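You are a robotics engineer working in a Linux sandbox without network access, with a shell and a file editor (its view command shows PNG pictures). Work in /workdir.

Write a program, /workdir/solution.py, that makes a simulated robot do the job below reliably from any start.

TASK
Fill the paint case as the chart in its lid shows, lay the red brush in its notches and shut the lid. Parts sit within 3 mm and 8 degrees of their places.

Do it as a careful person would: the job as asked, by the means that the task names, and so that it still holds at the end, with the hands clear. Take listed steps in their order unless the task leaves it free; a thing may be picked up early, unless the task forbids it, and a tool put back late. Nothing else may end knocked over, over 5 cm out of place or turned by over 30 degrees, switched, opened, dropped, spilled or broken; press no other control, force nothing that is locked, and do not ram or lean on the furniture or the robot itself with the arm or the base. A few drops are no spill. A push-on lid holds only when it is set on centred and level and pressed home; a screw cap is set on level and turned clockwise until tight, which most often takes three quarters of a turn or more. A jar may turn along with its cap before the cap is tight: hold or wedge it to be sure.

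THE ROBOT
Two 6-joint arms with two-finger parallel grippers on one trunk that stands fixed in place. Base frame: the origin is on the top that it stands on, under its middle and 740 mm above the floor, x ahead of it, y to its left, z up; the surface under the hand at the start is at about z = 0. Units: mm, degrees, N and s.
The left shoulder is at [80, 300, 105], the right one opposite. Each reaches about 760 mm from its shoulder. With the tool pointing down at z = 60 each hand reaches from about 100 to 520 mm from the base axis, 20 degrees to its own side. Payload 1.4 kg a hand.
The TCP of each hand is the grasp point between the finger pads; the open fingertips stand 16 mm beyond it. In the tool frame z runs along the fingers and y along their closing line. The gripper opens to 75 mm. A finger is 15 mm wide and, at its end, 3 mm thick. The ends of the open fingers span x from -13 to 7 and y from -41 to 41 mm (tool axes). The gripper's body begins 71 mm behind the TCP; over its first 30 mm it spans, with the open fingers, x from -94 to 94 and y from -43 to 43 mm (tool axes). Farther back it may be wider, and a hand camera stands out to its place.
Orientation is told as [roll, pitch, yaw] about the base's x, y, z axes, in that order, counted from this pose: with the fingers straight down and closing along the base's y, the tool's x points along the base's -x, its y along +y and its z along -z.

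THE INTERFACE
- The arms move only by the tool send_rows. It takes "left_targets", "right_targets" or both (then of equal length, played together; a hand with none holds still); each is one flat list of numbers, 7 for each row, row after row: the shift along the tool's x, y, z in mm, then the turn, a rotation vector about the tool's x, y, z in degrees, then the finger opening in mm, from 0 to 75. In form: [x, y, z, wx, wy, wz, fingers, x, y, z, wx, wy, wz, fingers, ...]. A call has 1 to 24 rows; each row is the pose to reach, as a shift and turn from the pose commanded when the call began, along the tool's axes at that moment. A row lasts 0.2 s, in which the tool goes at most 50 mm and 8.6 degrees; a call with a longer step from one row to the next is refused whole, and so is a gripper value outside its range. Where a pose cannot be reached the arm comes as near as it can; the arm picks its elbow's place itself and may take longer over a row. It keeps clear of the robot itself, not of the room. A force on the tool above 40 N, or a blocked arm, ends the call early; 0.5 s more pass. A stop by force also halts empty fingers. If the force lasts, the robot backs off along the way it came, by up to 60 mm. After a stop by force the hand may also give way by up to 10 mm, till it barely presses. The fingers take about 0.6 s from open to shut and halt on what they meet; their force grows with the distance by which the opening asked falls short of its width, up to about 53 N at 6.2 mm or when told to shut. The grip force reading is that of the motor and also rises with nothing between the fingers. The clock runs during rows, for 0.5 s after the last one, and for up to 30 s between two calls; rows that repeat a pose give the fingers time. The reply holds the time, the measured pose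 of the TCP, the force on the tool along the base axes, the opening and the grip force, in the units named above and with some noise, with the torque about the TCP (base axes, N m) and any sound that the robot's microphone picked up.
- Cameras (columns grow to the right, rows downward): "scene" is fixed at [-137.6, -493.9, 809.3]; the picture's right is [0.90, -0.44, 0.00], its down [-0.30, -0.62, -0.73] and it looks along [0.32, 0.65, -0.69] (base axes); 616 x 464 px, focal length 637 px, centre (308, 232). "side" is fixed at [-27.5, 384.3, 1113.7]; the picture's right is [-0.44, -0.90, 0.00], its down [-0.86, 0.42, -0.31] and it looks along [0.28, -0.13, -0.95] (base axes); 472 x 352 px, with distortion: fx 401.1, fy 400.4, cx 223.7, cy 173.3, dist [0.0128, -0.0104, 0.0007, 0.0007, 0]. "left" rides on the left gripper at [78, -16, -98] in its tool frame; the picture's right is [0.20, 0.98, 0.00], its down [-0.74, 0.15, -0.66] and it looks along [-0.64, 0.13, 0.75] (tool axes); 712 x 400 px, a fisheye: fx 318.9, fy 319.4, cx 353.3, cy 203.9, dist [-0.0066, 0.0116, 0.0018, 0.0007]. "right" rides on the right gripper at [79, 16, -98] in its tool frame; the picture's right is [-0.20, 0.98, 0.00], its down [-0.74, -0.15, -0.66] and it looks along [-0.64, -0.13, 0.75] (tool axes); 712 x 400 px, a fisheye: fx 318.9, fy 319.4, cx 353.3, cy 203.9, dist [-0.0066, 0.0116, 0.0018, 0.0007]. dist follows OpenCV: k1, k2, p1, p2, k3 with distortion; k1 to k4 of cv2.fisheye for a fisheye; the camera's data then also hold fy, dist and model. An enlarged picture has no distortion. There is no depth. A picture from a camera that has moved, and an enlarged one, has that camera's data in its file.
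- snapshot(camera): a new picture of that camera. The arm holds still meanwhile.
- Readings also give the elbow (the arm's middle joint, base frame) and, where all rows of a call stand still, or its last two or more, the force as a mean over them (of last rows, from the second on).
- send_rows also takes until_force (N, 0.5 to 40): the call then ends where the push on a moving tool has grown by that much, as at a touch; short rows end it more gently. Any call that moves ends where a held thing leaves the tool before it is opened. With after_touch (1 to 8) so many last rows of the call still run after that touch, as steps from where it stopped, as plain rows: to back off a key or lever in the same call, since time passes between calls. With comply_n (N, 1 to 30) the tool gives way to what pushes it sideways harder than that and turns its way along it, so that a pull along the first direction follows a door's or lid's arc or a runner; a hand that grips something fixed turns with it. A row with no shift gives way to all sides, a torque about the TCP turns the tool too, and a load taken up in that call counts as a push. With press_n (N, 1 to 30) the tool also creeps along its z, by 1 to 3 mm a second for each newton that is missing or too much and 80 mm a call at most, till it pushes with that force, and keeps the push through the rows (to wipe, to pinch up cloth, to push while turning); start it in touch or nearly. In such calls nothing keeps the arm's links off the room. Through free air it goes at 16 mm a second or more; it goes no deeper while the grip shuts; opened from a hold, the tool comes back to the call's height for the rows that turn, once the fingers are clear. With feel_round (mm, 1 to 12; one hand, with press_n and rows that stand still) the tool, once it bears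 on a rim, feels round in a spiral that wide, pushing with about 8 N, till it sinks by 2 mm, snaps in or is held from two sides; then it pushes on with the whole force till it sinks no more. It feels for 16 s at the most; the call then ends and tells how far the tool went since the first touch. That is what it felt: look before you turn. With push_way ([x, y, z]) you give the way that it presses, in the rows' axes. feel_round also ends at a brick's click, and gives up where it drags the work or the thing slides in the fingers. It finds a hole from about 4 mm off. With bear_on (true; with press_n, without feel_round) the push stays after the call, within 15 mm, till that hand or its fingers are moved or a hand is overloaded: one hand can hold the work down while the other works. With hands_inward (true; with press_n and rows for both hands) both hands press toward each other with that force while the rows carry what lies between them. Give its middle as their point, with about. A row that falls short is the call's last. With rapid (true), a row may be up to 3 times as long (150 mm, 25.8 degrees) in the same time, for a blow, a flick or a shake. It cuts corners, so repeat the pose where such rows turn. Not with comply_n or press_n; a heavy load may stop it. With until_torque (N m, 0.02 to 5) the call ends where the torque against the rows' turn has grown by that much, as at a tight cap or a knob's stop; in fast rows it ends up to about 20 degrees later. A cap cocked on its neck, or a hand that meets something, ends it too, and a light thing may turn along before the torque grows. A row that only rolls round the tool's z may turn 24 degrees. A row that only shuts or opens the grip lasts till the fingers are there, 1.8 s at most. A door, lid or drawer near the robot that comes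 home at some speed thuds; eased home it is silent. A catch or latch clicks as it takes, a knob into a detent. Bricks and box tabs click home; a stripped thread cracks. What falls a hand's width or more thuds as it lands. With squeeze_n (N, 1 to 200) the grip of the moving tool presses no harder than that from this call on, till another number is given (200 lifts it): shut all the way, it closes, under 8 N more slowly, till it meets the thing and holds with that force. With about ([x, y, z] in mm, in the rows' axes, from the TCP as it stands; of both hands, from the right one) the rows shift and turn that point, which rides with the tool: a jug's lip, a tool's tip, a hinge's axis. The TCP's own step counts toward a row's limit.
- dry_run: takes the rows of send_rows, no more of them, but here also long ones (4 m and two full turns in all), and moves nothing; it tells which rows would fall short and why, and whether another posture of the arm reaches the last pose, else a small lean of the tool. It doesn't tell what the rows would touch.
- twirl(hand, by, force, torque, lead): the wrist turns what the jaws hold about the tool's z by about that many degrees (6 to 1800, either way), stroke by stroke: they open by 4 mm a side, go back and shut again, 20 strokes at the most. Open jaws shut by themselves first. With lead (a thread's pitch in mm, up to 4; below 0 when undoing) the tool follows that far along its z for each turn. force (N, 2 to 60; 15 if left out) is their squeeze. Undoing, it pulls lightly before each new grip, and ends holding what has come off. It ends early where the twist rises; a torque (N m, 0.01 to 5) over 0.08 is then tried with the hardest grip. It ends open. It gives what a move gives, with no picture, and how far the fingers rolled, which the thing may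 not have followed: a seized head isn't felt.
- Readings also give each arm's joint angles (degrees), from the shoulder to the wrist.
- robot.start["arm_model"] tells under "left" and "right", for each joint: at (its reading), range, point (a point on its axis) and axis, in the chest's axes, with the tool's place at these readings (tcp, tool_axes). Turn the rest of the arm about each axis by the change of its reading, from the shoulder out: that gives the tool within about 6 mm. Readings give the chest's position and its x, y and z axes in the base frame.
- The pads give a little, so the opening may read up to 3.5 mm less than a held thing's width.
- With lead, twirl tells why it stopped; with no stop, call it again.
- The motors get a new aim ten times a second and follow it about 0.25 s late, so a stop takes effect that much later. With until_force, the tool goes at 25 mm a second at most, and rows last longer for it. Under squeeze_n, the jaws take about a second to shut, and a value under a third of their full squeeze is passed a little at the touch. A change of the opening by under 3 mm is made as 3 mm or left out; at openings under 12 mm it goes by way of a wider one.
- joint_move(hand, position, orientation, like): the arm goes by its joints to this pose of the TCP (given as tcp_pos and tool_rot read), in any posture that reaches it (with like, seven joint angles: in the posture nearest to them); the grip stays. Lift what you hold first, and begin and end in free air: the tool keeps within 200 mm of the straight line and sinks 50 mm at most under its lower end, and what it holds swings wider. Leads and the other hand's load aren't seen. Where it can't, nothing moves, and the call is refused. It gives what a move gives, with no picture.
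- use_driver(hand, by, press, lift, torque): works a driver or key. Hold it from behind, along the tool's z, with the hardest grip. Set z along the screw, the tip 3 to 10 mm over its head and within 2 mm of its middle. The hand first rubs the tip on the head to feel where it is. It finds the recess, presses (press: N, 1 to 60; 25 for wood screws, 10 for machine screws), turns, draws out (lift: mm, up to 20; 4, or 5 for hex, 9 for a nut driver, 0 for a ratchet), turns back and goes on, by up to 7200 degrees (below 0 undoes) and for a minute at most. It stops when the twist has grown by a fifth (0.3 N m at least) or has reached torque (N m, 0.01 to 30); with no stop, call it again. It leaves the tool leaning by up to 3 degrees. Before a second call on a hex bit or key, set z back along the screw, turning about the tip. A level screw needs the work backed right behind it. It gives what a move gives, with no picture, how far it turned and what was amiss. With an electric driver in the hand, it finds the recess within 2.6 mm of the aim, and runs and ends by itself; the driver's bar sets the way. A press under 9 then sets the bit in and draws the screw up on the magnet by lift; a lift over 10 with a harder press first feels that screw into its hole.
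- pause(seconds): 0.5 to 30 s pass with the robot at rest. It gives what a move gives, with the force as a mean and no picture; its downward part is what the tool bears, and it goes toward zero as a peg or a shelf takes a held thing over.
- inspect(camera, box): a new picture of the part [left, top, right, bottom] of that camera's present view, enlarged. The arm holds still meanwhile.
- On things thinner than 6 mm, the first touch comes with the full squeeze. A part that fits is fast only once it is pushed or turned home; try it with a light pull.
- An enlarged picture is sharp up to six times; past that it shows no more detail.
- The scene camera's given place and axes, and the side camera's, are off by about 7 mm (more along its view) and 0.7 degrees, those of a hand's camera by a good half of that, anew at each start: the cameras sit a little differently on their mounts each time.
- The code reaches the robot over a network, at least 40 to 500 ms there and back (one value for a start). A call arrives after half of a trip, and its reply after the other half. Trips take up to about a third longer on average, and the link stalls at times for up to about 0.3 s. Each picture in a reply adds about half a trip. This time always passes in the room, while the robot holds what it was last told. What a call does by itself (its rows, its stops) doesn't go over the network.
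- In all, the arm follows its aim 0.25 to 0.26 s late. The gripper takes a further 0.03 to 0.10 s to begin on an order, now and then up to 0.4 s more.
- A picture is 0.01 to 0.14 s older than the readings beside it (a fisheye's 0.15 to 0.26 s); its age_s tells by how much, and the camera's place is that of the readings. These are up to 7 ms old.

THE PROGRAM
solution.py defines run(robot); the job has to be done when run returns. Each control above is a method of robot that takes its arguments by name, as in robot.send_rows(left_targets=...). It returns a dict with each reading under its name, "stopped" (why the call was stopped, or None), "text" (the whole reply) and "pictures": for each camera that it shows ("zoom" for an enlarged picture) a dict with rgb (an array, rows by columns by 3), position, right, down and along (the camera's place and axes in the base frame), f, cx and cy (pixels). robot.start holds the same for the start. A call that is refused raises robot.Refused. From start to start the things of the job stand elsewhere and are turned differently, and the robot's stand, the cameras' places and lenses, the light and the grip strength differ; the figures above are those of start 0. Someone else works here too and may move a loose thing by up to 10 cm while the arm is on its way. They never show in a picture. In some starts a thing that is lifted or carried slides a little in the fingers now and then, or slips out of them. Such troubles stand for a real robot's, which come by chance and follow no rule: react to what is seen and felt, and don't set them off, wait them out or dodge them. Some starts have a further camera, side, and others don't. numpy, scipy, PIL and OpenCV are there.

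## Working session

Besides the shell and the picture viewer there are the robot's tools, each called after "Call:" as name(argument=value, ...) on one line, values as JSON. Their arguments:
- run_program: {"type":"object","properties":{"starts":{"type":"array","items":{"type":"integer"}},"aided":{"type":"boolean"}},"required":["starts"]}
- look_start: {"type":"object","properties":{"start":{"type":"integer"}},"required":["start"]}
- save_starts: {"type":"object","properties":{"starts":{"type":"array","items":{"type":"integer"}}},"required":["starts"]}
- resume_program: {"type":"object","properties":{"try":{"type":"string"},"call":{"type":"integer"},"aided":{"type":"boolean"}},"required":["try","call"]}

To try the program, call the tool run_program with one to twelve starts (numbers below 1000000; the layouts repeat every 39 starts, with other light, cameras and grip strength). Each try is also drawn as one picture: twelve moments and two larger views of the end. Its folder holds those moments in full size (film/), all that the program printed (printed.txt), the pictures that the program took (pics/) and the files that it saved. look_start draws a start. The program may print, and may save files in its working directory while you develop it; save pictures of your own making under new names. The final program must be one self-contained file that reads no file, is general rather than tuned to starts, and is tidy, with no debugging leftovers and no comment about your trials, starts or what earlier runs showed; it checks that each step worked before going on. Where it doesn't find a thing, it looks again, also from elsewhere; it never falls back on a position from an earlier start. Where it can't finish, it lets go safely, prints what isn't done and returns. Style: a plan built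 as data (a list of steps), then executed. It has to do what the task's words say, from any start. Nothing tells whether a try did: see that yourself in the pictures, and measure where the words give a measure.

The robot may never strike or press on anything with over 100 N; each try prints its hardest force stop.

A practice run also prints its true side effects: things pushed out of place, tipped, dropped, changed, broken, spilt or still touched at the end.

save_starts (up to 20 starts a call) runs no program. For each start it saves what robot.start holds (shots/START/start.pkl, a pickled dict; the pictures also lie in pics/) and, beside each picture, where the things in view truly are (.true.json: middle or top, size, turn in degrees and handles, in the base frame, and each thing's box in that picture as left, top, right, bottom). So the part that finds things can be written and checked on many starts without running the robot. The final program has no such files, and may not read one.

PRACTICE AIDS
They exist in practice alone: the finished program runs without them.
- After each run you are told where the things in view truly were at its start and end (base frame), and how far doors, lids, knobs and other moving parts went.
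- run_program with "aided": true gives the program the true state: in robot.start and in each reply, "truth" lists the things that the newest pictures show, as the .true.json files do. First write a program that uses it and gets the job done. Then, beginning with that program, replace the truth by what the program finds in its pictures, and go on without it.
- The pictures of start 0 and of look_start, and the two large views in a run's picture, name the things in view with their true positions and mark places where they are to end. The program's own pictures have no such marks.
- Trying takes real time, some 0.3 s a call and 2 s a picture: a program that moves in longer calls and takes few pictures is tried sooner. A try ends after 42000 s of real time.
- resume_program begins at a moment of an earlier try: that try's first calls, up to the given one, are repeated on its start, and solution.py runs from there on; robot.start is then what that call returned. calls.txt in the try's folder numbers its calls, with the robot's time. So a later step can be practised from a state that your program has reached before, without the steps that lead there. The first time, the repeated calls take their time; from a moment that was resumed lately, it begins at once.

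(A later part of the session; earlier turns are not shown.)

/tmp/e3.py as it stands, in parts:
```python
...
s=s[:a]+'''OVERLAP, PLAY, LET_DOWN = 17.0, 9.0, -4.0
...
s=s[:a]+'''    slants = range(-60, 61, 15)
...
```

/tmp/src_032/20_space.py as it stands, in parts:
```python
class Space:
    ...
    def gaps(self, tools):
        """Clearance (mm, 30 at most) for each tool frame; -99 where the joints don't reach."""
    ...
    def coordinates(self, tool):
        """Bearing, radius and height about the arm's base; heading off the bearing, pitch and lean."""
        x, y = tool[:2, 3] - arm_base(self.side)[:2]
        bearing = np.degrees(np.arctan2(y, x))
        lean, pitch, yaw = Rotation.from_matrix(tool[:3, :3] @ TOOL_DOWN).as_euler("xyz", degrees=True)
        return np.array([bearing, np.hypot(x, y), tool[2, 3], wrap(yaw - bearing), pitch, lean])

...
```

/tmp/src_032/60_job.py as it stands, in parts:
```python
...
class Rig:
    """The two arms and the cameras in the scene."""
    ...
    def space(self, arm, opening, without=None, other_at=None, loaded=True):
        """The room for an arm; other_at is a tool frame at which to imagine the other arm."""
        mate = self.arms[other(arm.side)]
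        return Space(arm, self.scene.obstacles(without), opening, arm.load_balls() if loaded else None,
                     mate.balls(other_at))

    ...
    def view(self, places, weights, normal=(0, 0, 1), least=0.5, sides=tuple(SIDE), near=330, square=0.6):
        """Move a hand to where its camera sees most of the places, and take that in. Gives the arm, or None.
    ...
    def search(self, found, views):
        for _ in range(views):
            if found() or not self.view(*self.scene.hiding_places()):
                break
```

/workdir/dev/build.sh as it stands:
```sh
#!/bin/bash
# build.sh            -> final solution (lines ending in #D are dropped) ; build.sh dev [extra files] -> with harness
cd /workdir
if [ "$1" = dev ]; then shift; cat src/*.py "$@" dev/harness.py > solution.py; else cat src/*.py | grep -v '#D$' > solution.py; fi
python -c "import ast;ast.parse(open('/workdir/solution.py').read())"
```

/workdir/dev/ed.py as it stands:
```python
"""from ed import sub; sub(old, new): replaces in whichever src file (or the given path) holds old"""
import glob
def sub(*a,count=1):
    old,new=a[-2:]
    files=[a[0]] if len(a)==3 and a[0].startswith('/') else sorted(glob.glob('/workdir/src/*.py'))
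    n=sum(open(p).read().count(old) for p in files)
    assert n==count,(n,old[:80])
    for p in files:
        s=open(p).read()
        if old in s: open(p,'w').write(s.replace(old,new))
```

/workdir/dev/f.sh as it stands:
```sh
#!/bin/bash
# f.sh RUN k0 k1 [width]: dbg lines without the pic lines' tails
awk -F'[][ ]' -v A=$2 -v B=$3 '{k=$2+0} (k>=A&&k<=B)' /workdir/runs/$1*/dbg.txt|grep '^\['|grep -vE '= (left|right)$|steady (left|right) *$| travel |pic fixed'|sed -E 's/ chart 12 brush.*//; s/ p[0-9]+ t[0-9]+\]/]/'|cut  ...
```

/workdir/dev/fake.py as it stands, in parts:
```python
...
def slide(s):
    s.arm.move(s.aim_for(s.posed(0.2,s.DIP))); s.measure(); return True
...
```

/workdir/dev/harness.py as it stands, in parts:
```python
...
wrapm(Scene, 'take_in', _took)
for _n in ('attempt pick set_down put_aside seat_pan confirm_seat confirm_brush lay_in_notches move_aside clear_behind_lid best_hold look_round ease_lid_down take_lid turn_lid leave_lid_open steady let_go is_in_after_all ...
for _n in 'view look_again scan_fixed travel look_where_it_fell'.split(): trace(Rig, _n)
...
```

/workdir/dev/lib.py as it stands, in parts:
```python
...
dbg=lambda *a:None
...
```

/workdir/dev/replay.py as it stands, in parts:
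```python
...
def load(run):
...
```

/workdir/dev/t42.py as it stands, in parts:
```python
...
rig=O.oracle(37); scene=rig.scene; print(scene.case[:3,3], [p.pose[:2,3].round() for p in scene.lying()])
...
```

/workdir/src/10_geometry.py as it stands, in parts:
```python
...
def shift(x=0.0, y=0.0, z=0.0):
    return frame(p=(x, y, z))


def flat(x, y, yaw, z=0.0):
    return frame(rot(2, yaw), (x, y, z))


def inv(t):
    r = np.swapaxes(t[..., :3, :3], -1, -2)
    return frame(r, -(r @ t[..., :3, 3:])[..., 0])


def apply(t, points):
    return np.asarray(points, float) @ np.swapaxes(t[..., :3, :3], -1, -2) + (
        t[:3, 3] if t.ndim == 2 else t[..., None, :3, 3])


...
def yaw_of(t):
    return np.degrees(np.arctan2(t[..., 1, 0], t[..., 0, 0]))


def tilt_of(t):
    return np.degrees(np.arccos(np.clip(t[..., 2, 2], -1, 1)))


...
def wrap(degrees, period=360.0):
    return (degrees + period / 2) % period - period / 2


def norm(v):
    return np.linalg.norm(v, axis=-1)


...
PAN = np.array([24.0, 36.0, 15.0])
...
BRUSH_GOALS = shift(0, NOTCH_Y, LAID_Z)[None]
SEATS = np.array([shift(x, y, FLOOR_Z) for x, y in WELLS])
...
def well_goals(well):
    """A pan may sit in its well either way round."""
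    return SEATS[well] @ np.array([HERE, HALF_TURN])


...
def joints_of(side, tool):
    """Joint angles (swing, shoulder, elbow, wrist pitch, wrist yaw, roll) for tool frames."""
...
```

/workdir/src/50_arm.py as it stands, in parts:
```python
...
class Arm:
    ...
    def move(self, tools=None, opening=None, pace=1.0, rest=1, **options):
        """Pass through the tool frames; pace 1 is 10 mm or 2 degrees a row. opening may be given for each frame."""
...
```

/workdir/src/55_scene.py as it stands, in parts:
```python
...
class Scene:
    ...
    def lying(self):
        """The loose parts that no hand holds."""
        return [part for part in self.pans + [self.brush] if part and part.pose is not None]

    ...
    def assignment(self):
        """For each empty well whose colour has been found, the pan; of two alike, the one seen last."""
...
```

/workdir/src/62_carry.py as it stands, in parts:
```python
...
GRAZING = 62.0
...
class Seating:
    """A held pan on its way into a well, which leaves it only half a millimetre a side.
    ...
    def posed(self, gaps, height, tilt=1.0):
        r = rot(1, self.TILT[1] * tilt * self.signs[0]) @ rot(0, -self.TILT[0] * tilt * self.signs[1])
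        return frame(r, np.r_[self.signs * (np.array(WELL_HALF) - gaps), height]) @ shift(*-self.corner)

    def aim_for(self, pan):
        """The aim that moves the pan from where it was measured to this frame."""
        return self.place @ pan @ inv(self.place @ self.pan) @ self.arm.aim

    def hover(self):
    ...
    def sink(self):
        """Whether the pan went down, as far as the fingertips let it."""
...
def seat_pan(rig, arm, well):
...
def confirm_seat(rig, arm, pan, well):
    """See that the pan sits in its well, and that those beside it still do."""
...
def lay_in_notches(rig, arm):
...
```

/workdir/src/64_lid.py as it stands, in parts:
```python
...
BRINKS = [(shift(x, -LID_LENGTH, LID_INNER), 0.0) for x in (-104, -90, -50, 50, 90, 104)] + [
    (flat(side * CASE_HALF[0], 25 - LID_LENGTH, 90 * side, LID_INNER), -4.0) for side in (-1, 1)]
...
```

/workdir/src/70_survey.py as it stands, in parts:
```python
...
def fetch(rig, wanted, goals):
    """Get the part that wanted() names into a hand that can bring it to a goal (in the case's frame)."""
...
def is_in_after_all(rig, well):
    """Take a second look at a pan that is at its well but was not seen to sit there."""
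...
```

View /workdir/view/m.png

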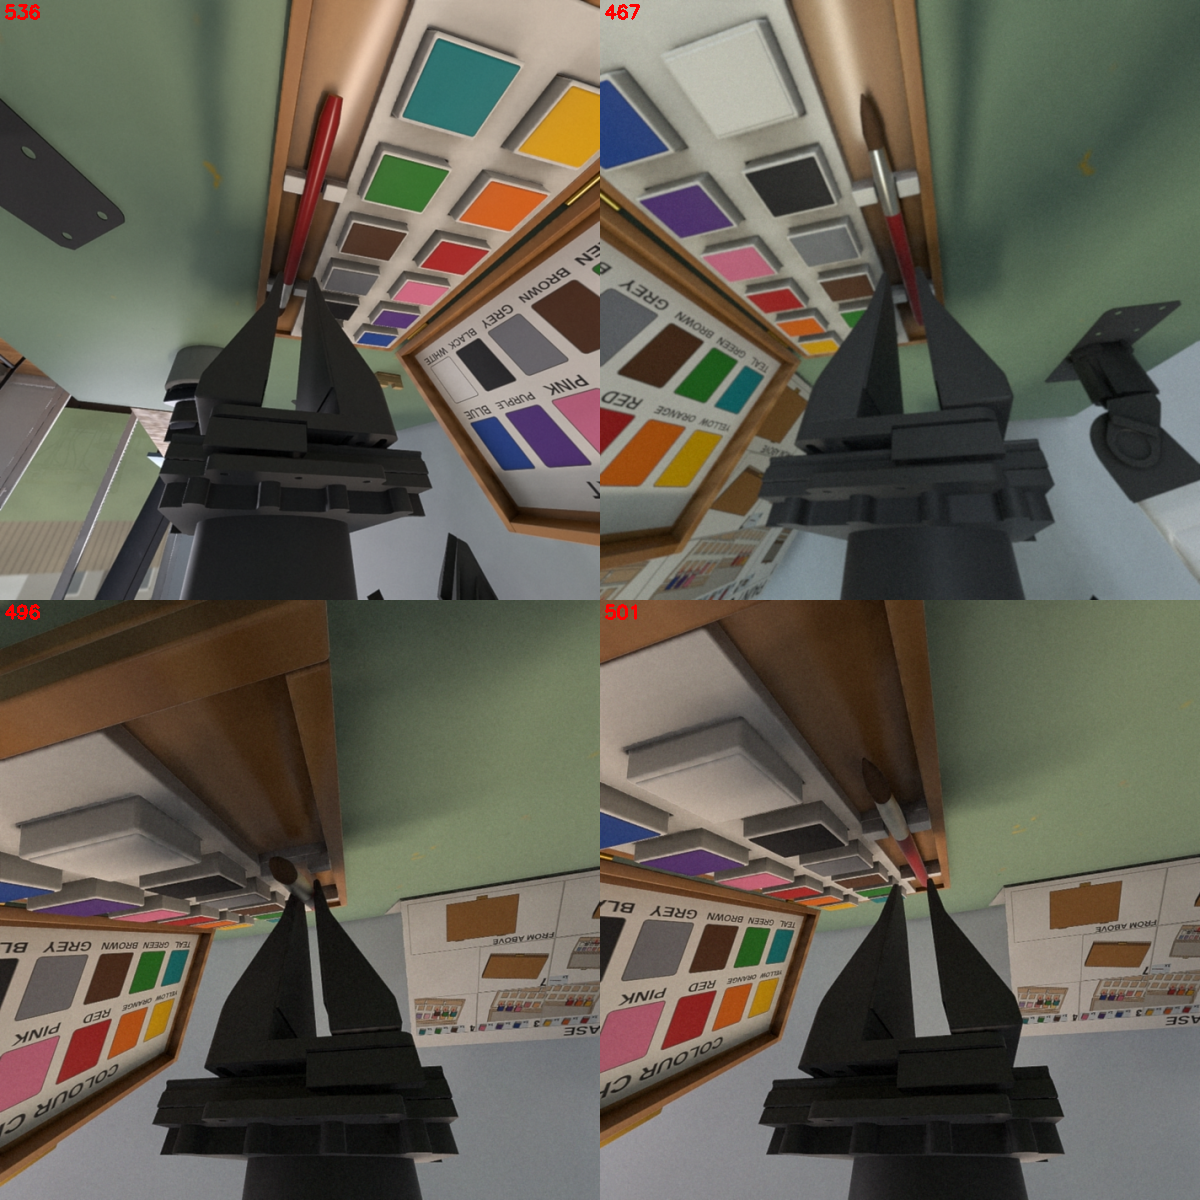

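```bash
cd /workdir/dev; cat > t44.py <<'EOF'
from lib import *
from replay import load
import glob,re,sys
for d in sorted(glob.glob('/workdir/runs/0[2-9]*/dbg.txt')):
    m=re.search(r'/0*(\d+)_start(\d+)',d); ks=re.findall(r'^\[(\d+) [^\]]*\] +laid \[([^\]]*)\] \[([^\]]*)\]',open(d).read(),re.M)
    if not ks or int(m[1])<int(sys.argv[1]): continue
    L=load(m[1]+'_'+m[2])
    for k,a,b in ks:
        T={t['name']:t for t in L[int(k)][2].get('truth',[])}
        if 'watercolour brush' not in T or 'paint case' not in T: continue
        c=T['paint case']; t=T['watercolour brush']
        C=flat(*c['centre'][:2],c['yaw'])@shift(0,-2); print(m[1],m[2],k,'true',apply(inv(C),t['centre']).round(1),round(wrap(t['yaw']-c['yaw']),1),'est',b.split()[:3])
EOF
OMP_NUM_THREADS=1 python t44.py 20; sed -n '/^def brush_edges/,/^$/p;/^BRUSH_MARKS/,/^$/p' ../src/40_models.py; cat /tmp/a.txt /tmp/b.txt | cut -c1-200
```

```text
21 6 412 true [ -0.9 -57.1  15. ] 0.0 est ['-0.1', '-57.6', '15.1']
22 39 666 true [ -0.1 -57.1  15. ] 0.0 est ['-0.9', '-56.5', '15.3']
22 42 541 true [  0. -58.  15.] 0.0 est ['0.3', '-57.3', '14.7']
30 52 545 true [  0.  -55.9  15. ] 0.0 est ['0.4', '-55.6', '15.2']
30 71 643 true [ -0. -58.  15.] 0.0 est ['-0.8', '-57.4', '15.2']
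31 81 568 true [ -1. -57.  15.] -1.0 est ['0.2', '-57.6', '15.1']
32 102 660 true [  0.3 -57.1  15. ] 1.0 est ['1.8', '-56.2', '15.2']
32 41 536 true [  1.3 -57.6  15. ] 0.0 est ['1.1', '-58.5', '14.9']
32 41 562 true [ -0.9 -58.   15. ] 0.0 est ['-0.4', '-57.2', '15.2']
32 53 867 true [  1.9 -56.8  15. ] 0.0 est ['1.', '-57.7', '15.1']
32 56 755 true [  0.9 -57.2  15. ] -1.0 est ['1.4', '-58.', '15.2']
32 57 467 true [ -2.1 -57.   15. ] 0.0 est ['1.2', '-58.1', '17.2']
32 57 491 true [ -1.1 -58.   15. ] 0.0 est ['-0.3', '-58.', '14.8']
32 62 501 true [  4.  -56.9  15. ] -1.0 est ['-7.1', '-54.9', '7.4']
32 62 551 true [ -1. -57.  15.] 0.0 est ['-0.2', '-57.', '15.3']
BRUSH_MARKS = np.vstack([
    marks(line((-73, 0, 0), (FERRULE[0] - 3, 0, 0), 5), RED),
    marks(grid((-65, -55, 15, 25), (-3.2, 3.2), (0,)), RED, 0.3, 0.0),
    marks(grid(np.linspace(-70, 60, 10), (-11, 11), (0,)), NOT_RED, 0.2, 1.0),
    marks(grid((-92, -84, 37, 44, 51), (0,), (0,)), NOT_RED, 0.4, 1.0),
    marks(grid((38, 46, 54, 68), (0,), (0,)), NOT_GREEN, 0.7, 0.7),
    marks(grid((35, 47, 55), (0,), (0,)), WHITE, 0.7, 0.0), marks(grid((-100, -92, -84), (0,), (0,)), NOT_WHITE, 0.3, 0.5),
    marks(grid((-90, -70, 70, 90), (-22, 22), (0,)), GREEN, 0.3, 0.0)])

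def brush_edges(eye):
    """The outlines of the red handle with its round end and of the bristles, and the ferrule's two rims."""
    cap = np.radians(np.arange(-88, 0, 5))
    shaft = np.arange(BRUSH_END - BRUSH_HALF, FERRULE[0], 6)
    rows = [turned_outline(np.r_[shaft[0] + BRUSH_END * np.sin(cap), shaft],
                           (BRUSH_RADIUS - 0.3) * np.r_[np.cos(cap), np.ones(len(shaft))], eye, RED_ENDS),
            turned_outline(np.linspace(68, 76, 8), np.linspace(4.0, 1.2, 8), eye, ANY_EDGE)]
    for x, kind in zip(FERRULE, (RED_ENDS, WHITE_ENDS)):
        radial = rot(0, np.linspace(-45, 45, 12)) @ unit(eye * (0, 1, 1))
        rows.append(np.hstack([(x, 0, 0) + BRUSH_RADIUS * radial, np.cross((1, 0, 0), radial),
                               np.tile((1, 0, 0, kind), (len(radial), 1))]))
    return np.vstack(rows)
```

```bash
cd /workdir/dev; python - <<'EOF'
from ed import sub
sub('''def is_in_after_all(rig, well):
    """Take a second look at a pan that is at its well but was not seen to sit there."""
    pan, seat = rig.scene.assignment().get(well), rig.scene.case @ SEATS[well]
    off = inv(seat) @ pan.pose if pan in rig.scene.lying() else shift(z=np.inf)
    if norm(off[:3, 3]) < 9 and tilt_of(off) < 12 and abs(wrap(yaw_of(off), 180)) < 6:
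        arm = rig.view(apply(seat, [(0, 0, PAN[2])]), np.ones(1), near=160, square=0.9)
        with suppress(Setback):
            arm and confirm_seat(rig, arm, pan, well)
    return well in rig.scene.filled


def fill_well(rig, well):
    if not is_in_after_all(rig, well):
        seat_pan(rig, fetch(rig, lambda: rig.scene.assignment().get(well), well_goals(well)), well)


def lay_the_brush(rig):
    lay_in_notches(rig, fetch(rig, lambda: rig.scene.brush, BRUSH_GOALS))
''','''def second_look(rig, part, goal, confirm):
    """Look from above at a part that is at its goal but was not seen to be right there."""
    goal = rig.scene.case @ goal
    off = inv(goal) @ part.pose if part in rig.scene.lying() else shift(z=1000)
    if norm(off[:3, 3]) < 10 and tilt_of(off) < 12 and abs(wrap(yaw_of(off), 180)) < 6:
        points = apply(goal, part.BALLS[:, :3])
        with suppress(Setback):
            if arm := rig.view(points, np.ones(len(points)), near=165, square=0.9):
                confirm(rig, arm)


def fill_well(rig, well):
    pan = rig.scene.assignment().get(well)
    second_look(rig, pan, SEATS[well], partial(confirm_seat, pan=pan, well=well))
    if well not in rig.scene.filled:
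        seat_pan(rig, fetch(rig, lambda: rig.scene.assignment().get(well), well_goals(well)), well)


def lay_the_brush(rig):
    second_look(rig, rig.scene.brush, BRUSH_GOALS[0], confirm_brush)
    if not rig.scene.brush_laid:
        lay_in_notches(rig, fetch(rig, lambda: rig.scene.brush, BRUSH_GOALS))
''')
EOF
sed -i 's/ is_in_after_all / /' harness.py; ./f.sh 032_start62 246 262 165; echo; ./f.sh 032_start62 388 406 165 | grep -v ' load '
```

```text
[246]   gaps [-0.1  2.3] h 23.3 pan [ 0.7  1.9 23.3 -0.2  0.1 -0.3] held [ 2.6  0.1 24.7] 
[248]   gaps [ 2.1 -1. ] h 4.6 pan [-1.5 -1.6  6.9  3.8  5.3 -0. ] held [ 3.2  0.2 23.8] 
[250]   gaps [3.7 2.5] h 3.6 pan [-3.   1.9  6.2  4.3  6.  -0.2] held [ 3.1  0.1 23.9] 
[254]   gaps [-0.5  0.4] h -1.8 pan [ 1.2 -0.2  1.2  5.1  6.5 -0. ] held [ 3.1  0.1 23.9] sunk
[256]   gaps [-1.  1.] h -4.4 pan [ 1.5  0.4 -3.9  0.6  1.6  0.1] held [ 3.1  0.1 23.9] sunk
[256]   let_go left 48.0 
[258]   confirm_seat left pan(225 -90 7 y178 t2) 4
[259]    lodged 4 [-2.6  0.4  0.7  0.4  7.8 -0.2]
[259]    !! Setback the pan does not sit in its well
[261]   pic left case ('0.81', (3, -1)) pans 9 as 8
[261]  look_where_it_fell 
[261] attempt fill well 5 of the back row
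[261]  is_in_after_all 4
[261]   view 160 0.9

[388]   pic right case ('0.85', (4, -1)) pans 4 as 3
[389]   gaps [-0.6  0.9] h 23.8 pan [ 1.1 -0.5 23.6  0.1 -1.   0.2] held [ 7.   0.2 21.5] 
[391]   gaps [3.  0.4] h 5.3 pan [-2.5  0.1  5.4 -4.4 -6.1  0. ] held [ 9. -0. 23.] 
[393]   gaps [3.  2.6] h 3.8 pan [-2.3 -2.   6.3 -4.2  5.7  0.1] held [ 9.5 -0.2 22.3] 
[396]   gaps [-0.7 -0.2] h -0.8 pan [ 1.1  1.   2.1 -5.   6.6 -0.8] held [ 9.5 -0.2 22.3] sunk
[398]   gaps [1.  0.7] h -5.2 pan [-0.3 -0.3 -4.6 -0.6  1.5  0.4] held [ 9.5 -0.2 22.3] sunk
[398]   let_go right 48.0 
[400]   confirm_seat right pan(262 -38 6 y178 t2) 9
[401]    lodged 3 [ 1.  -0.2  0.4  0.4  1.   0.2]
[401]    lodged 4 [ 0.3  0.1  0.1 -0.1  0.1  0.5]
[401]    lodged 8 [-3.4 -0.1 -0.1 -0.5  2.5  1.9]
[401]    lodged 9 [-2.7 -0.6  0.2 -1.1  4.   3.9]
[401]    !! Setback the pan does not sit in its well
[403]   pic right case ('0.72', (4, -1)) pans 5 as 4
[403]  look_where_it_fell 
[403] attempt fill well 3 of the front row
[403]  is_in_after_all 8
[403]   view 160 0.9
[405]    pic right case ('0.82', (4, -1)) pans 5 as 4
[405]   confirm_seat right pan(301 -39 6 y-180 t3) 8
[406]    lodged 8 [ 0.2 -0.1 -1.8  0.7  1.6 -0.3]
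[406]   = True
[406] attempt fill well 4 of the front row
[406]  is_in_after_all 9
[406]   view 160 0.9
```

```bash
cd /workdir/dev; cat seats.py | head -30; for s in 102 56 53 41 57 62; do python seats.py ../runs/032_start$s/dbg.txt | cut -c1-400; done
```

```text
"""seats.py dbg.txt...: one line per seating: h=hover look, s=sunk look, | = retry"""
import sys,re
for f in sys.argv[1:]:
    out=[];cur=None
    for l in open(f):
        if re.search(r'\] +seat_pan ',l): cur=[l.split()[-2][0]+l.split()[-1]+':']; out.append(cur)
        elif ' gaps ' in l and cur is not None:
            c='s' if 'sunk' in l else 'h'
            if c=='h' and cur[-1]=='s': cur.append('|')
            cur.append(c)
        elif '!!' in l and cur is not None and cur[-1] in 'sh': cur.append('!')
        elif 'let_go' in l: cur=None
    print(f.split('/')[1],' '.join(''.join(c) for c in out))
runs l0:hhhsss l1:hhss l2:hhhsss l3:hhhssss l4:hhss l5:hhhss l6:hhhsss l7:hh! l7:hhhss l8:hhss l9:hhss l10:hhhsss|hhsss|hhhsss|hhhsss! l10:hhhss l11:hhhssssss
runs r0:hhhss|hhhss r1:hhss r2:hhhsss r1:hhhhss r3:hhhsss l4:hhhhssss r5:hhsss r6: r6: r6: r6:hhhss|hhhss|hhhsss|hhhss l7:hhhhsss r8:hhhss r9:hhhss l10:h! l10:hh! r10:hhhsss r9:hhhss r11:hhsss|hhhhs! r11: r11:hhhsssss
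runs r0:hhhsss r1:hhsss l2:hhhss r3:hhhss l4:hhhsssss|hhssssss r5:hhsss l6:hhhsss r7:hhhsssss l8:hhhss|hhhss|hhhss r9:hhhsssss|hhss r10:hhhss r11:h! r11:hhhssss
runs r0:hhsss l1:hhss l2:hhhsss r3:hhhssss l4:hhss l5:hhhss l6:hhss l7:hhhssss l8:hh! l8:hh! l8:hhss r9:hhsss l10:hhhs! l10:hhh! l10:hhhss l11:hhhsss
runs r0:hhhss l1:hhhhss l2:hhsss r3:hhhsss r4:hhhss l5:hhhss l6:hhss l7:hhhss l8:hhss l9:hhhss l10:hhhhsss l11:hhhsss
runs r0:hhhss r1:hhhsss l2:hhhss r3:hhhss l4:hhhss l5:hhhss l6:hhhss r7:hhhsss r8:hhhss r9:hhhss l10:hhhss|hhss l11:hhhsss
```

```bash
cd /workdir/dev; ./f.sh 032_start102 490 531 150 | grep -E 'gaps|!!|load' | cut -c1-135; echo; k=$(grep -E 'seat_pan left 8' ../runs/032_start53/dbg.txt | head -1 | awk -F'[][ ]' '{print $2}'); ./f.sh 032_start53 $k $((k+42)) 150 | grep -E 'gaps|!!|load' | cut -c1-135
```

```text
[494]   gaps [0.8 0.2] h -0.8 pan [ 0.2 -0.3  2.2  5.5  6.4 -1. ] held [ 8.9  0.4 21.4] sunk
[496]   gaps [-0.6  0.2] h -1.1 pan [ 1.6 -0.2  2.   5.4  6.5 -1.1] held [ 8.9  0.4 21.4] sunk
[498]   gaps [1.3 0.3] h 1.1 pan [-0.8 -0.2  1.6  0.2  2.   0.1] held [ 8.9  0.4 21.4] sunk
[500]   gaps [-0.2 -0.2] h 10.2 pan [ 0.5 -0.9 10.4 -0.1  1.2  0.7] held [ 9.   0.3 21.2] 
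[502]   gaps [0.7 2.5] h 3.6 pan [ 0.1  2.   6.2  4.6  5.2 -0.3] held [ 9.   0.4 21.2] 
[504]   gaps [2.8 3. ] h 4.5 pan [-2.1  2.5  7.2  4.5  6.5 -0.4] held [ 9.   0.3 21.2] 
[509]   gaps [3.2 1.5] h -0.9 pan [-2.2  1.   2.4  5.4  7.6 -1.1] held [ 9.   0.3 21.2] sunk
[511]   gaps [0.3 0.2] h -1.4 pan [ 0.8 -0.2  2.   5.9  7.9 -1.3] held [ 9.   0.3 21.2] sunk
[513]   gaps [3.9 0. ] h 1.4 pan [-3.4 -0.5  1.9  0.1  2.1  0.3] held [ 9.   0.3 21.2] sunk
[515]   gaps [ 3.3 -0.7] h 10.2 pan [-3.1 -1.4 10.3 -0.3  0.8  0.8] held [ 8.8  0.3 21.5] 
[517]   gaps [0.7 3. ] h 4.9 pan [ 0.1  2.5  7.5  4.5  5.7 -0.3] held [ 9.   0.3 21.2] 
[519]   gaps [3.4 2.8] h 3.9 pan [-2.7  2.3  6.6  4.5  6.  -0.2] held [ 8.9  0.3 21.2] 
[524]   gaps [1.4 0.2] h -1.1 pan [-0.4 -0.2  2.1  5.3  7.3 -1. ] held [ 8.9  0.3 21.2] sunk
[526]   gaps [0.  0.3] h -1.4 pan [ 1.  -0.2  1.9  5.4  7.5 -1. ] held [ 8.9  0.3 21.2] sunk
[528]   gaps [2.6 0.1] h 1.3 pan [-2.2 -0.4  1.8  0.3  2.   0.2] held [ 8.9  0.3 21.2] sunk
[529]   !! Awkward the pan did not go into its well

[679]   gaps [ 3.8 -0.9] h 23.3 pan [ 3.5 -1.5 23.5  0.2 -0.6 -0.5] held [-8.   0.1 23.3] 
[681]     load 0.78/95 slipped 0.78/95 [ 0.1 -0.8 -1.3 -0.2  0.3 -0.1]
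[681]   gaps [0.3 6.2] h 0.9 pan [-0.5  5.7  3.3  4.2 -5.3  0.6] held [-7.9  0.1 23.3] 
[683]   gaps [2.2 3.4] h 5.2 pan [ 1.5  2.8  7.9  4.5 -6.1  0.1] held [-7.9  0.1 23.2] 
[687]   gaps [0.3 0.7] h -3.3 pan [-0.5  0.1 -0.3  5.3 -6.8  0.4] held [-7.9  0.1 23.2] sunk
[689]   gaps [-0.2  0.3] h -0.5 pan [-0.8 -0.1  0.1  1.3 -1.2  0.4] held [-7.9  0.1 23.2] sunk
[691]   gaps [ 0.3 -0.4] h 10.1 pan [-0.3 -0.8 10.6  0.9 -1.   0.4] held [-8.2  0.2 23.6] 
[693]     load 0.68/95 slipped 0.70/95 [ 0.1 -0.7 -1.3  0.3  0.3 -0.1]
[693]   gaps [1.  4.5] h 3.5 pan [ 0.3  4.   5.9  4.3 -5.5  0.4] held [-7.9  0.1 23.3] 
[695]     load 0.78/95 slipped 0.77/95 [ 0.1 -0.8 -1.3 -0.2  0.2 -0.1]
[695]   gaps [3.2 3.7] h 5.1 pan [ 2.6  3.1  7.8  4.6 -6.  -0. ] held [-7.9  0.1 23.2] 
[699]   gaps [0.3 0.6] h -3.2 pan [-0.4 -0.  -0.   5.6 -6.6  0. ] held [-7.9  0.1 23.2] sunk
[701]   gaps [0.4 0.4] h -2.0 pan [-0.1 -0.1 -1.5  0.8 -1.   0.2] held [-7.9  0.1 23.2] sunk
[703]   gaps [1.3 0.1] h 11.0 pan [ 0.7 -0.4 11.3  0.5 -0.9  0.3] held [-8.2  0.1 23.5] 
[705]     load 0.78/95 slipped 0.78/95 [ 0.1 -0.7 -1.2  0.3  0.2 -0.1]
[705]   gaps [-0.1  5.6] h 1.7 pan [-0.7  5.   4.1  4.4 -5.2  0. ] held [-7.8  0.1 23.3] 
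[707]   gaps [4.7 2. ] h 7.3 pan [ 4.   1.5 10.1  4.3 -6.5  0.3] held [-8.   0.2 23.3] 
[711]   gaps [0.3 0.6] h -2.7 pan [-0.5 -0.   0.5  5.4 -7.4  0.3] held [-8.   0.2 23.3] sunk
[713]   gaps [0.1 0.3] h -3.5 pan [-0.5 -0.1 -3.   1.  -0.9  0.2] held [-8.   0.2 23.3] sunk
```

```bash
cd /workdir/dev; python - <<'EOF'
from ed import sub
sub('''    def sink(self):
        """Whether the pan went down, as far as the fingertips let it."""
        self.arm.move([self.aim_for(self.posed(self.gaps, -4.5, 0.8)), self.aim_for(self.posed(self.gaps + 1, -7, 0.1))],
                      pace=0.25)
''','''    def sink(self, wiggle):
        """Whether the pan went down, as far as the fingertips let it. On the way it turns to and fro by wiggle."""
        stages = ((0, -4.5, 0.8, 1), (0.2, -5, 0.65, -1), (0.6, -6, 0.4, 0.6), (1, -7, 0.1, 0))
        self.arm.move([self.aim_for(self.posed(self.gaps + ease, height, tilt) @ flat(0, 0, wiggle * turn))
                       for ease, height, tilt, turn in stages], pace=0.25)
''')
sub('''    for _ in range(4):
        seating = Seating(rig, arm, well)
        seating.hover()
        if seating.slide() and seating.sink():''','''    for wiggle in (0.0, 2.0, -2.0, 3.0):
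        seating = Seating(rig, arm, well)
        seating.hover()
        if seating.slide() and seating.sink(wiggle):''')
EOF
sleep 200; pgrep -f fake.py; sort -n /tmp/a.txt /tmp/b.txt | cut -c1-220
```

```text
12713
12719
0 OK 45s 233 via*2; lid(l 90 -4) {'lid': (-1.0, 'brush[319   0]:move/pick/put_aside/fetch'), 'z': (-1.0, 'pan[248  35]:move/lower/set_down/put_aside')}
1 OK 42s 259 lid(l 104 55); via*3; lid(l 90 -4) {'z': (-1.0, 'pan[ 182 -235]:move/lower/set_down/put_aside')}
2 OK 38s 235 lid(l -90 55); via; lid(l -90 -4) {'table': (-7.0, ':move/raise_hands/attempt/execute'), 'z': (-1.0, 'pan[439 100]:move/lower/set_down/put_aside')}
3 OK 41s 283 lid(r 90 55); via*4; !fetch out pans from behind the lid: something is still out of reach behind the lid; lid(l -104 55); lid(l -104 -4) {'z': (-1.0, 'pan[584 -86]:move/lower/set_down/put_aside')}
4 OK 38s 265 lid(l -104 55); via*4; lid(r 104 -4) {'lid': (0.3, 'pan[ 626 -145]:settle/pick/put_aside/fetch'), 'z': (-1.0, 'pan[ 626 -145]:move/lower/set_down/put_aside')}
5 OK 110s 306 lid(r -122 55); via*6; !fill well 5 of the front row: no clear way for the left arm*4; lid(r -50 -4) {'z': (-1.0, 'pan[135 443]:move/lower/set_down/fetch')}
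6 OK 20s 212 via; lid(l -104 -4) {'z': (-1.0, 'pan[ 180 -280]:move/lower/set_down/put_aside')}
7 OK 65s 249 via*3; lid(l 122 -4) {'z': (-1.0, 'pan[ 361 -244]:move/lower/set_down/put_aside')}
8 OK 23s 223 via*2; lid(r 90 -4) {'z': (-1.0, 'pan[ 435 -278]:move/lower/set_down/put_aside')}
9 OK 24s 228 lid(l -90 55); via; lid(r 90 -4) {'z': (-1.0, 'pan[ 517 -125]:move/lower/set_down/put_aside')}
10 OK 25s 233 lid(r 104 55); via; lid(l 90 -4) {'z': (-1.0, 'pan[441 273]:move/lower/set_down/put_aside')}
12 OK 22s 249 lid(r 122 30); via*2; lid(l 104 -4) {'z': (-1.0, 'pan[526  88]:move/lower/set_down/put_aside')}
14 OK 38s 249 lid(l -50 55); via*2; lid(r -104 -4) {'z': (-1.0, 'pan[ 143 -361]:move/lower/set_down/put_aside')}
16 OK 25s 228 via*2; lid(l 90 -4) {'z': (-1.0, 'pan[146 248]:move/lower/set_down/put_aside'), 'low': (-0.7, 'pan[66 60]:move/pick/fetch/fill_well')}
```

```bash
cd /workdir
for i in $(seq 56); do pgrep -f fake.py >/dev/null || break; sleep 10; done; sort -n /tmp/a.txt /tmp/b.txt | sed -E "s/,? ?'z': \(-1.0, '[^']*'\)//" | cut -c1-250 | awk '$1>10'
```

```text
11 OK 32s 236 lid(r 104 30); via; lid(r 90 -4) {}
12 OK 22s 249 lid(r 122 30); via*2; lid(l 104 -4) {}
13 OK 86s 244 !fill well 1 of the back row: no clear way for the left arm; via*3; lid(l 50 -4) {}
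14 OK 38s 249 lid(l -50 55); via*2; lid(r -104 -4) {}
15 OK 31s 223 via; lid(l -104 -4) {}
16 OK 25s 228 via*2; lid(l 90 -4) {, 'low': (-0.7, 'pan[66 60]:move/pick/fetch/fill_well')}
17 OK 41s 273 via*6; lid(l 104 -4) {}
18 OK 34s 250 lid(l -50 55); via*3; lid(l -90 -4) {}
19 OK 32s 238 via*3; lid(l 104 -4) {}
20 OK 24s 234 lid(l -104 55); via; lid(r -104 -4) {}
21 OK 43s 269 via*5; lid(r -104 -4) {}
22 OK 38s 239 via*3; lid(l 122 -4) {}
23 OK 112s 288 lid(l 90 55); via*4; !fill well 4 of the back row: no clear way for the right arm; !fill well 6 of the front row: no clear way for the right arm*2; lid(l 90 -4) {}
24 OK 64s 247 via*3; lid(l 104 -4) {}
25 OK 54s 261 lid(l 50 55); via*4; lid(l 104 -4) {}
26 OK 32s 259 lid(l -90 55); via*3; lid(r -90 -4) {}
27 OK 43s 237 lid(l -90 55); via; lid(r 90 -4) {}
28 OK 47s 217 via; lid(l 104 -4) {}
29 OK 37s 249 lid(l -90 55); via*3; lid(r -90 -4) {}
30 OK 18s 209 via; lid(l 104 -4) {}
31 OK 22s 228 lid(l -104 30); via; lid(r -90 -4) {}
32 OK 65s 254 !fetch out pans from behind the lid: the lid cannot be held aside*3; via*4; lid(l 90 -4) {}
33 OK 26s 228 via*2; lid(l -104 -4) {'lid': (0.5, 'pan[210  24]:settle/pick/fetch/fill_well'), 'table': (-11.0, ':move/raise_hands/attempt/execute')}
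34 OK 21s 211 via; lid(r 90 -4) {}
36 OK 42s 281 lid(r -90 55); via*5; lid(r -90 -4) {}
38 OK 47s 245 lid(r 50 55); via*2; lid(r 90 -4) {}
```

```bash
cd /workdir/dev; sleep 60; pgrep -f fake.py; grep -E '^3[57] ' /tmp/b.txt | sed -E "s/,? ?'z': \(-1.0, '[^']*'\)//"| cut -c1-300; cat > t45.py <<'EOF'
import sys; sys.argv=['fake.py','-v']+sys.argv[1:]
import lib
from lib import *
_t=Rig.travel
def travel(s,arm,goal,opening=None,wary=False):
    try: return _t(s,arm,goal,opening,wary)
    except Blocked:
        o=arm.opening if opening is None else opening
        sp=s.space(arm,arm.width if arm.load else max(o,arm.opening))
        import traceback; sys.stdout.write('   BLOCKED %s from %s to %s gaps %s load %s q %s\n'%('/'.join(f.name for f in traceback.extract_stack()[-4:-1]),sp.coordinates(arm.aim).round(),sp.coordinates(goal).round(),sp.gaps(np.array([arm.aim,goal])).round(),bool(arm.load),joints_of(arm.side,goal).round())); raise
Rig.travel=travel
exec(open('fake.py').read())
EOF
export OMP_NUM_THREADS=1; (python t45.py 5 > /tmp/c.txt 2>&1 & python t45.py 23 13 > /tmp/d.txt 2>&1; wait); grep -h -B1 -A2 BLOCKED /tmp/c.txt /tmp/d.txt | grep -v 'no clear' | cut -c1-220
```

```text
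35 OK 51s 269 lid(l -90 55); via*4; lid(l -90 -4) {}
37 OK 34s 305 via*8; lid(r 122 15) {}
  pick left pan [101 469] 19 24.0 -2.3 -> [421 129   6]
   BLOCKED fill_well/seat_pan/approach from [ 77. 174.  56. -83.   0.  -0.] to [-25. 399.  59. -57.   0.   0.] gaps [30. 18.] load True q [-30.  35.  73.  72.  -0.  52.]
   BLOCKED fill_well/seat_pan/approach from [ 77. 174.  70. -83.   0.  -0.] to [-25. 399.  59. -57.   0.   0.] gaps [30. 18.] load True q [-30.  35.  73.  72.  -0.  52.]
  pick left pan [135 443] 15 24.0 -2.3 -> [421 129   6]
   BLOCKED fill_well/seat_pan/approach from [  62.  162.   57. -110.   10.   -0.] to [-25. 399.  60. 123.  10.   0.] gaps [30. 16.] load True q [ -16.   21.   97.   58.   -9. -114.]
   BLOCKED fill_well/seat_pan/approach from [  62.  162.   70. -110.   10.    0.] to [-25. 399.  60. 123.  10.   0.] gaps [30. 16.] load True q [ -16.   21.   97.   58.   -9. -114.]
  pick left pan [145 432] 14 36.0 -1.5 -> [421 129   6]
--
  pick right pan [ 271 -428] 25 36.0 -0.3 -> [264 -88   6]
   BLOCKED fill_well/seat_pan/approach from [-31. 246.  56. -65.   0.   0.] to [ 46. 294.  59. -47.  -0.   0.] gaps [30. 18.] load True q [ 40.  13. 105.  62.  -0.  41.]
  pick left pan [454  25] 21 36.0 -1.5 -> [229 -88   6]
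--
  pick right pan [ 182 -384] 25 36.0 -0.3 -> [195 -31   6]
   BLOCKED fill_well/seat_pan/approach from [-34. 148.  56. -54.  -0.   0.] to [ 63. 300.  59. -64.  -0.   0.] gaps [30. 18.] load True q [ 56.  13. 106.  62.  -0.  57.]
   BLOCKED fill_well/seat_pan/approach from [-34. 148.  70. -54.  -0.   0.] to [ 63. 301.  59. 116.  -0.   0.] gaps [30. 19.] load True q [  71.    5.  115.   60.    0. -108.]
  pick right pan [ 168 -403] 23 36.0 -1.5 -> [195 -31   6]
--
  pick left pan [333  30] 55 24.0 -3.9 -> [100 118   0]
   BLOCKED put_aside/g/pick from [ -0. 220. 205.   0. -25.   0.] to [-45. 382.  57.  15. -10.  14.] gaps [30. -9.] load False q [-50.  31.  81.  64.  17. -20.]
  pick right pan [333  30] 52 24.0 -4.3 -> [140 -56   0]
```

```bash
cd /workdir/dev; python - <<'EOF'
from ed import sub
sub("loose = width if self.load is None else max(0.0, width - 0.6)","loose = width if self.load is None else min(1.0, attempt / 140)")
sub("or None. A loaded hand keeps its tilt and stays low.","or None. A loaded hand stays level and low if it can.")
EOF
cd ..; dev/build.sh dev; cd dev; export OMP_NUM_THREADS=1; (python t45.py 5 > /tmp/c.txt 2>&1 & python t45.py 23 > /tmp/d.txt 2>&1; wait); grep -hE 'BLOCKED|^[0-9]' /tmp/c.txt /tmp/d.txt | cut -c1-220
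```

```text
5 OK 66s 277 lid(r -122 55); via*4; lid(r -50 -4) {'z': (-1.0, 'pan[ 459 -182]:move/lower/set_down/put_aside')}
23 OK 59s 271 lid(l 90 55); via*3; lid(l 90 -4) {'z': (-1.0, 'pan[ 560 -129]:move/lower/set_down/put_aside')}
```

```bash
cd /workdir; dev/build.sh dev; cp -r src /tmp/src_033
```

```text
(no output)
```

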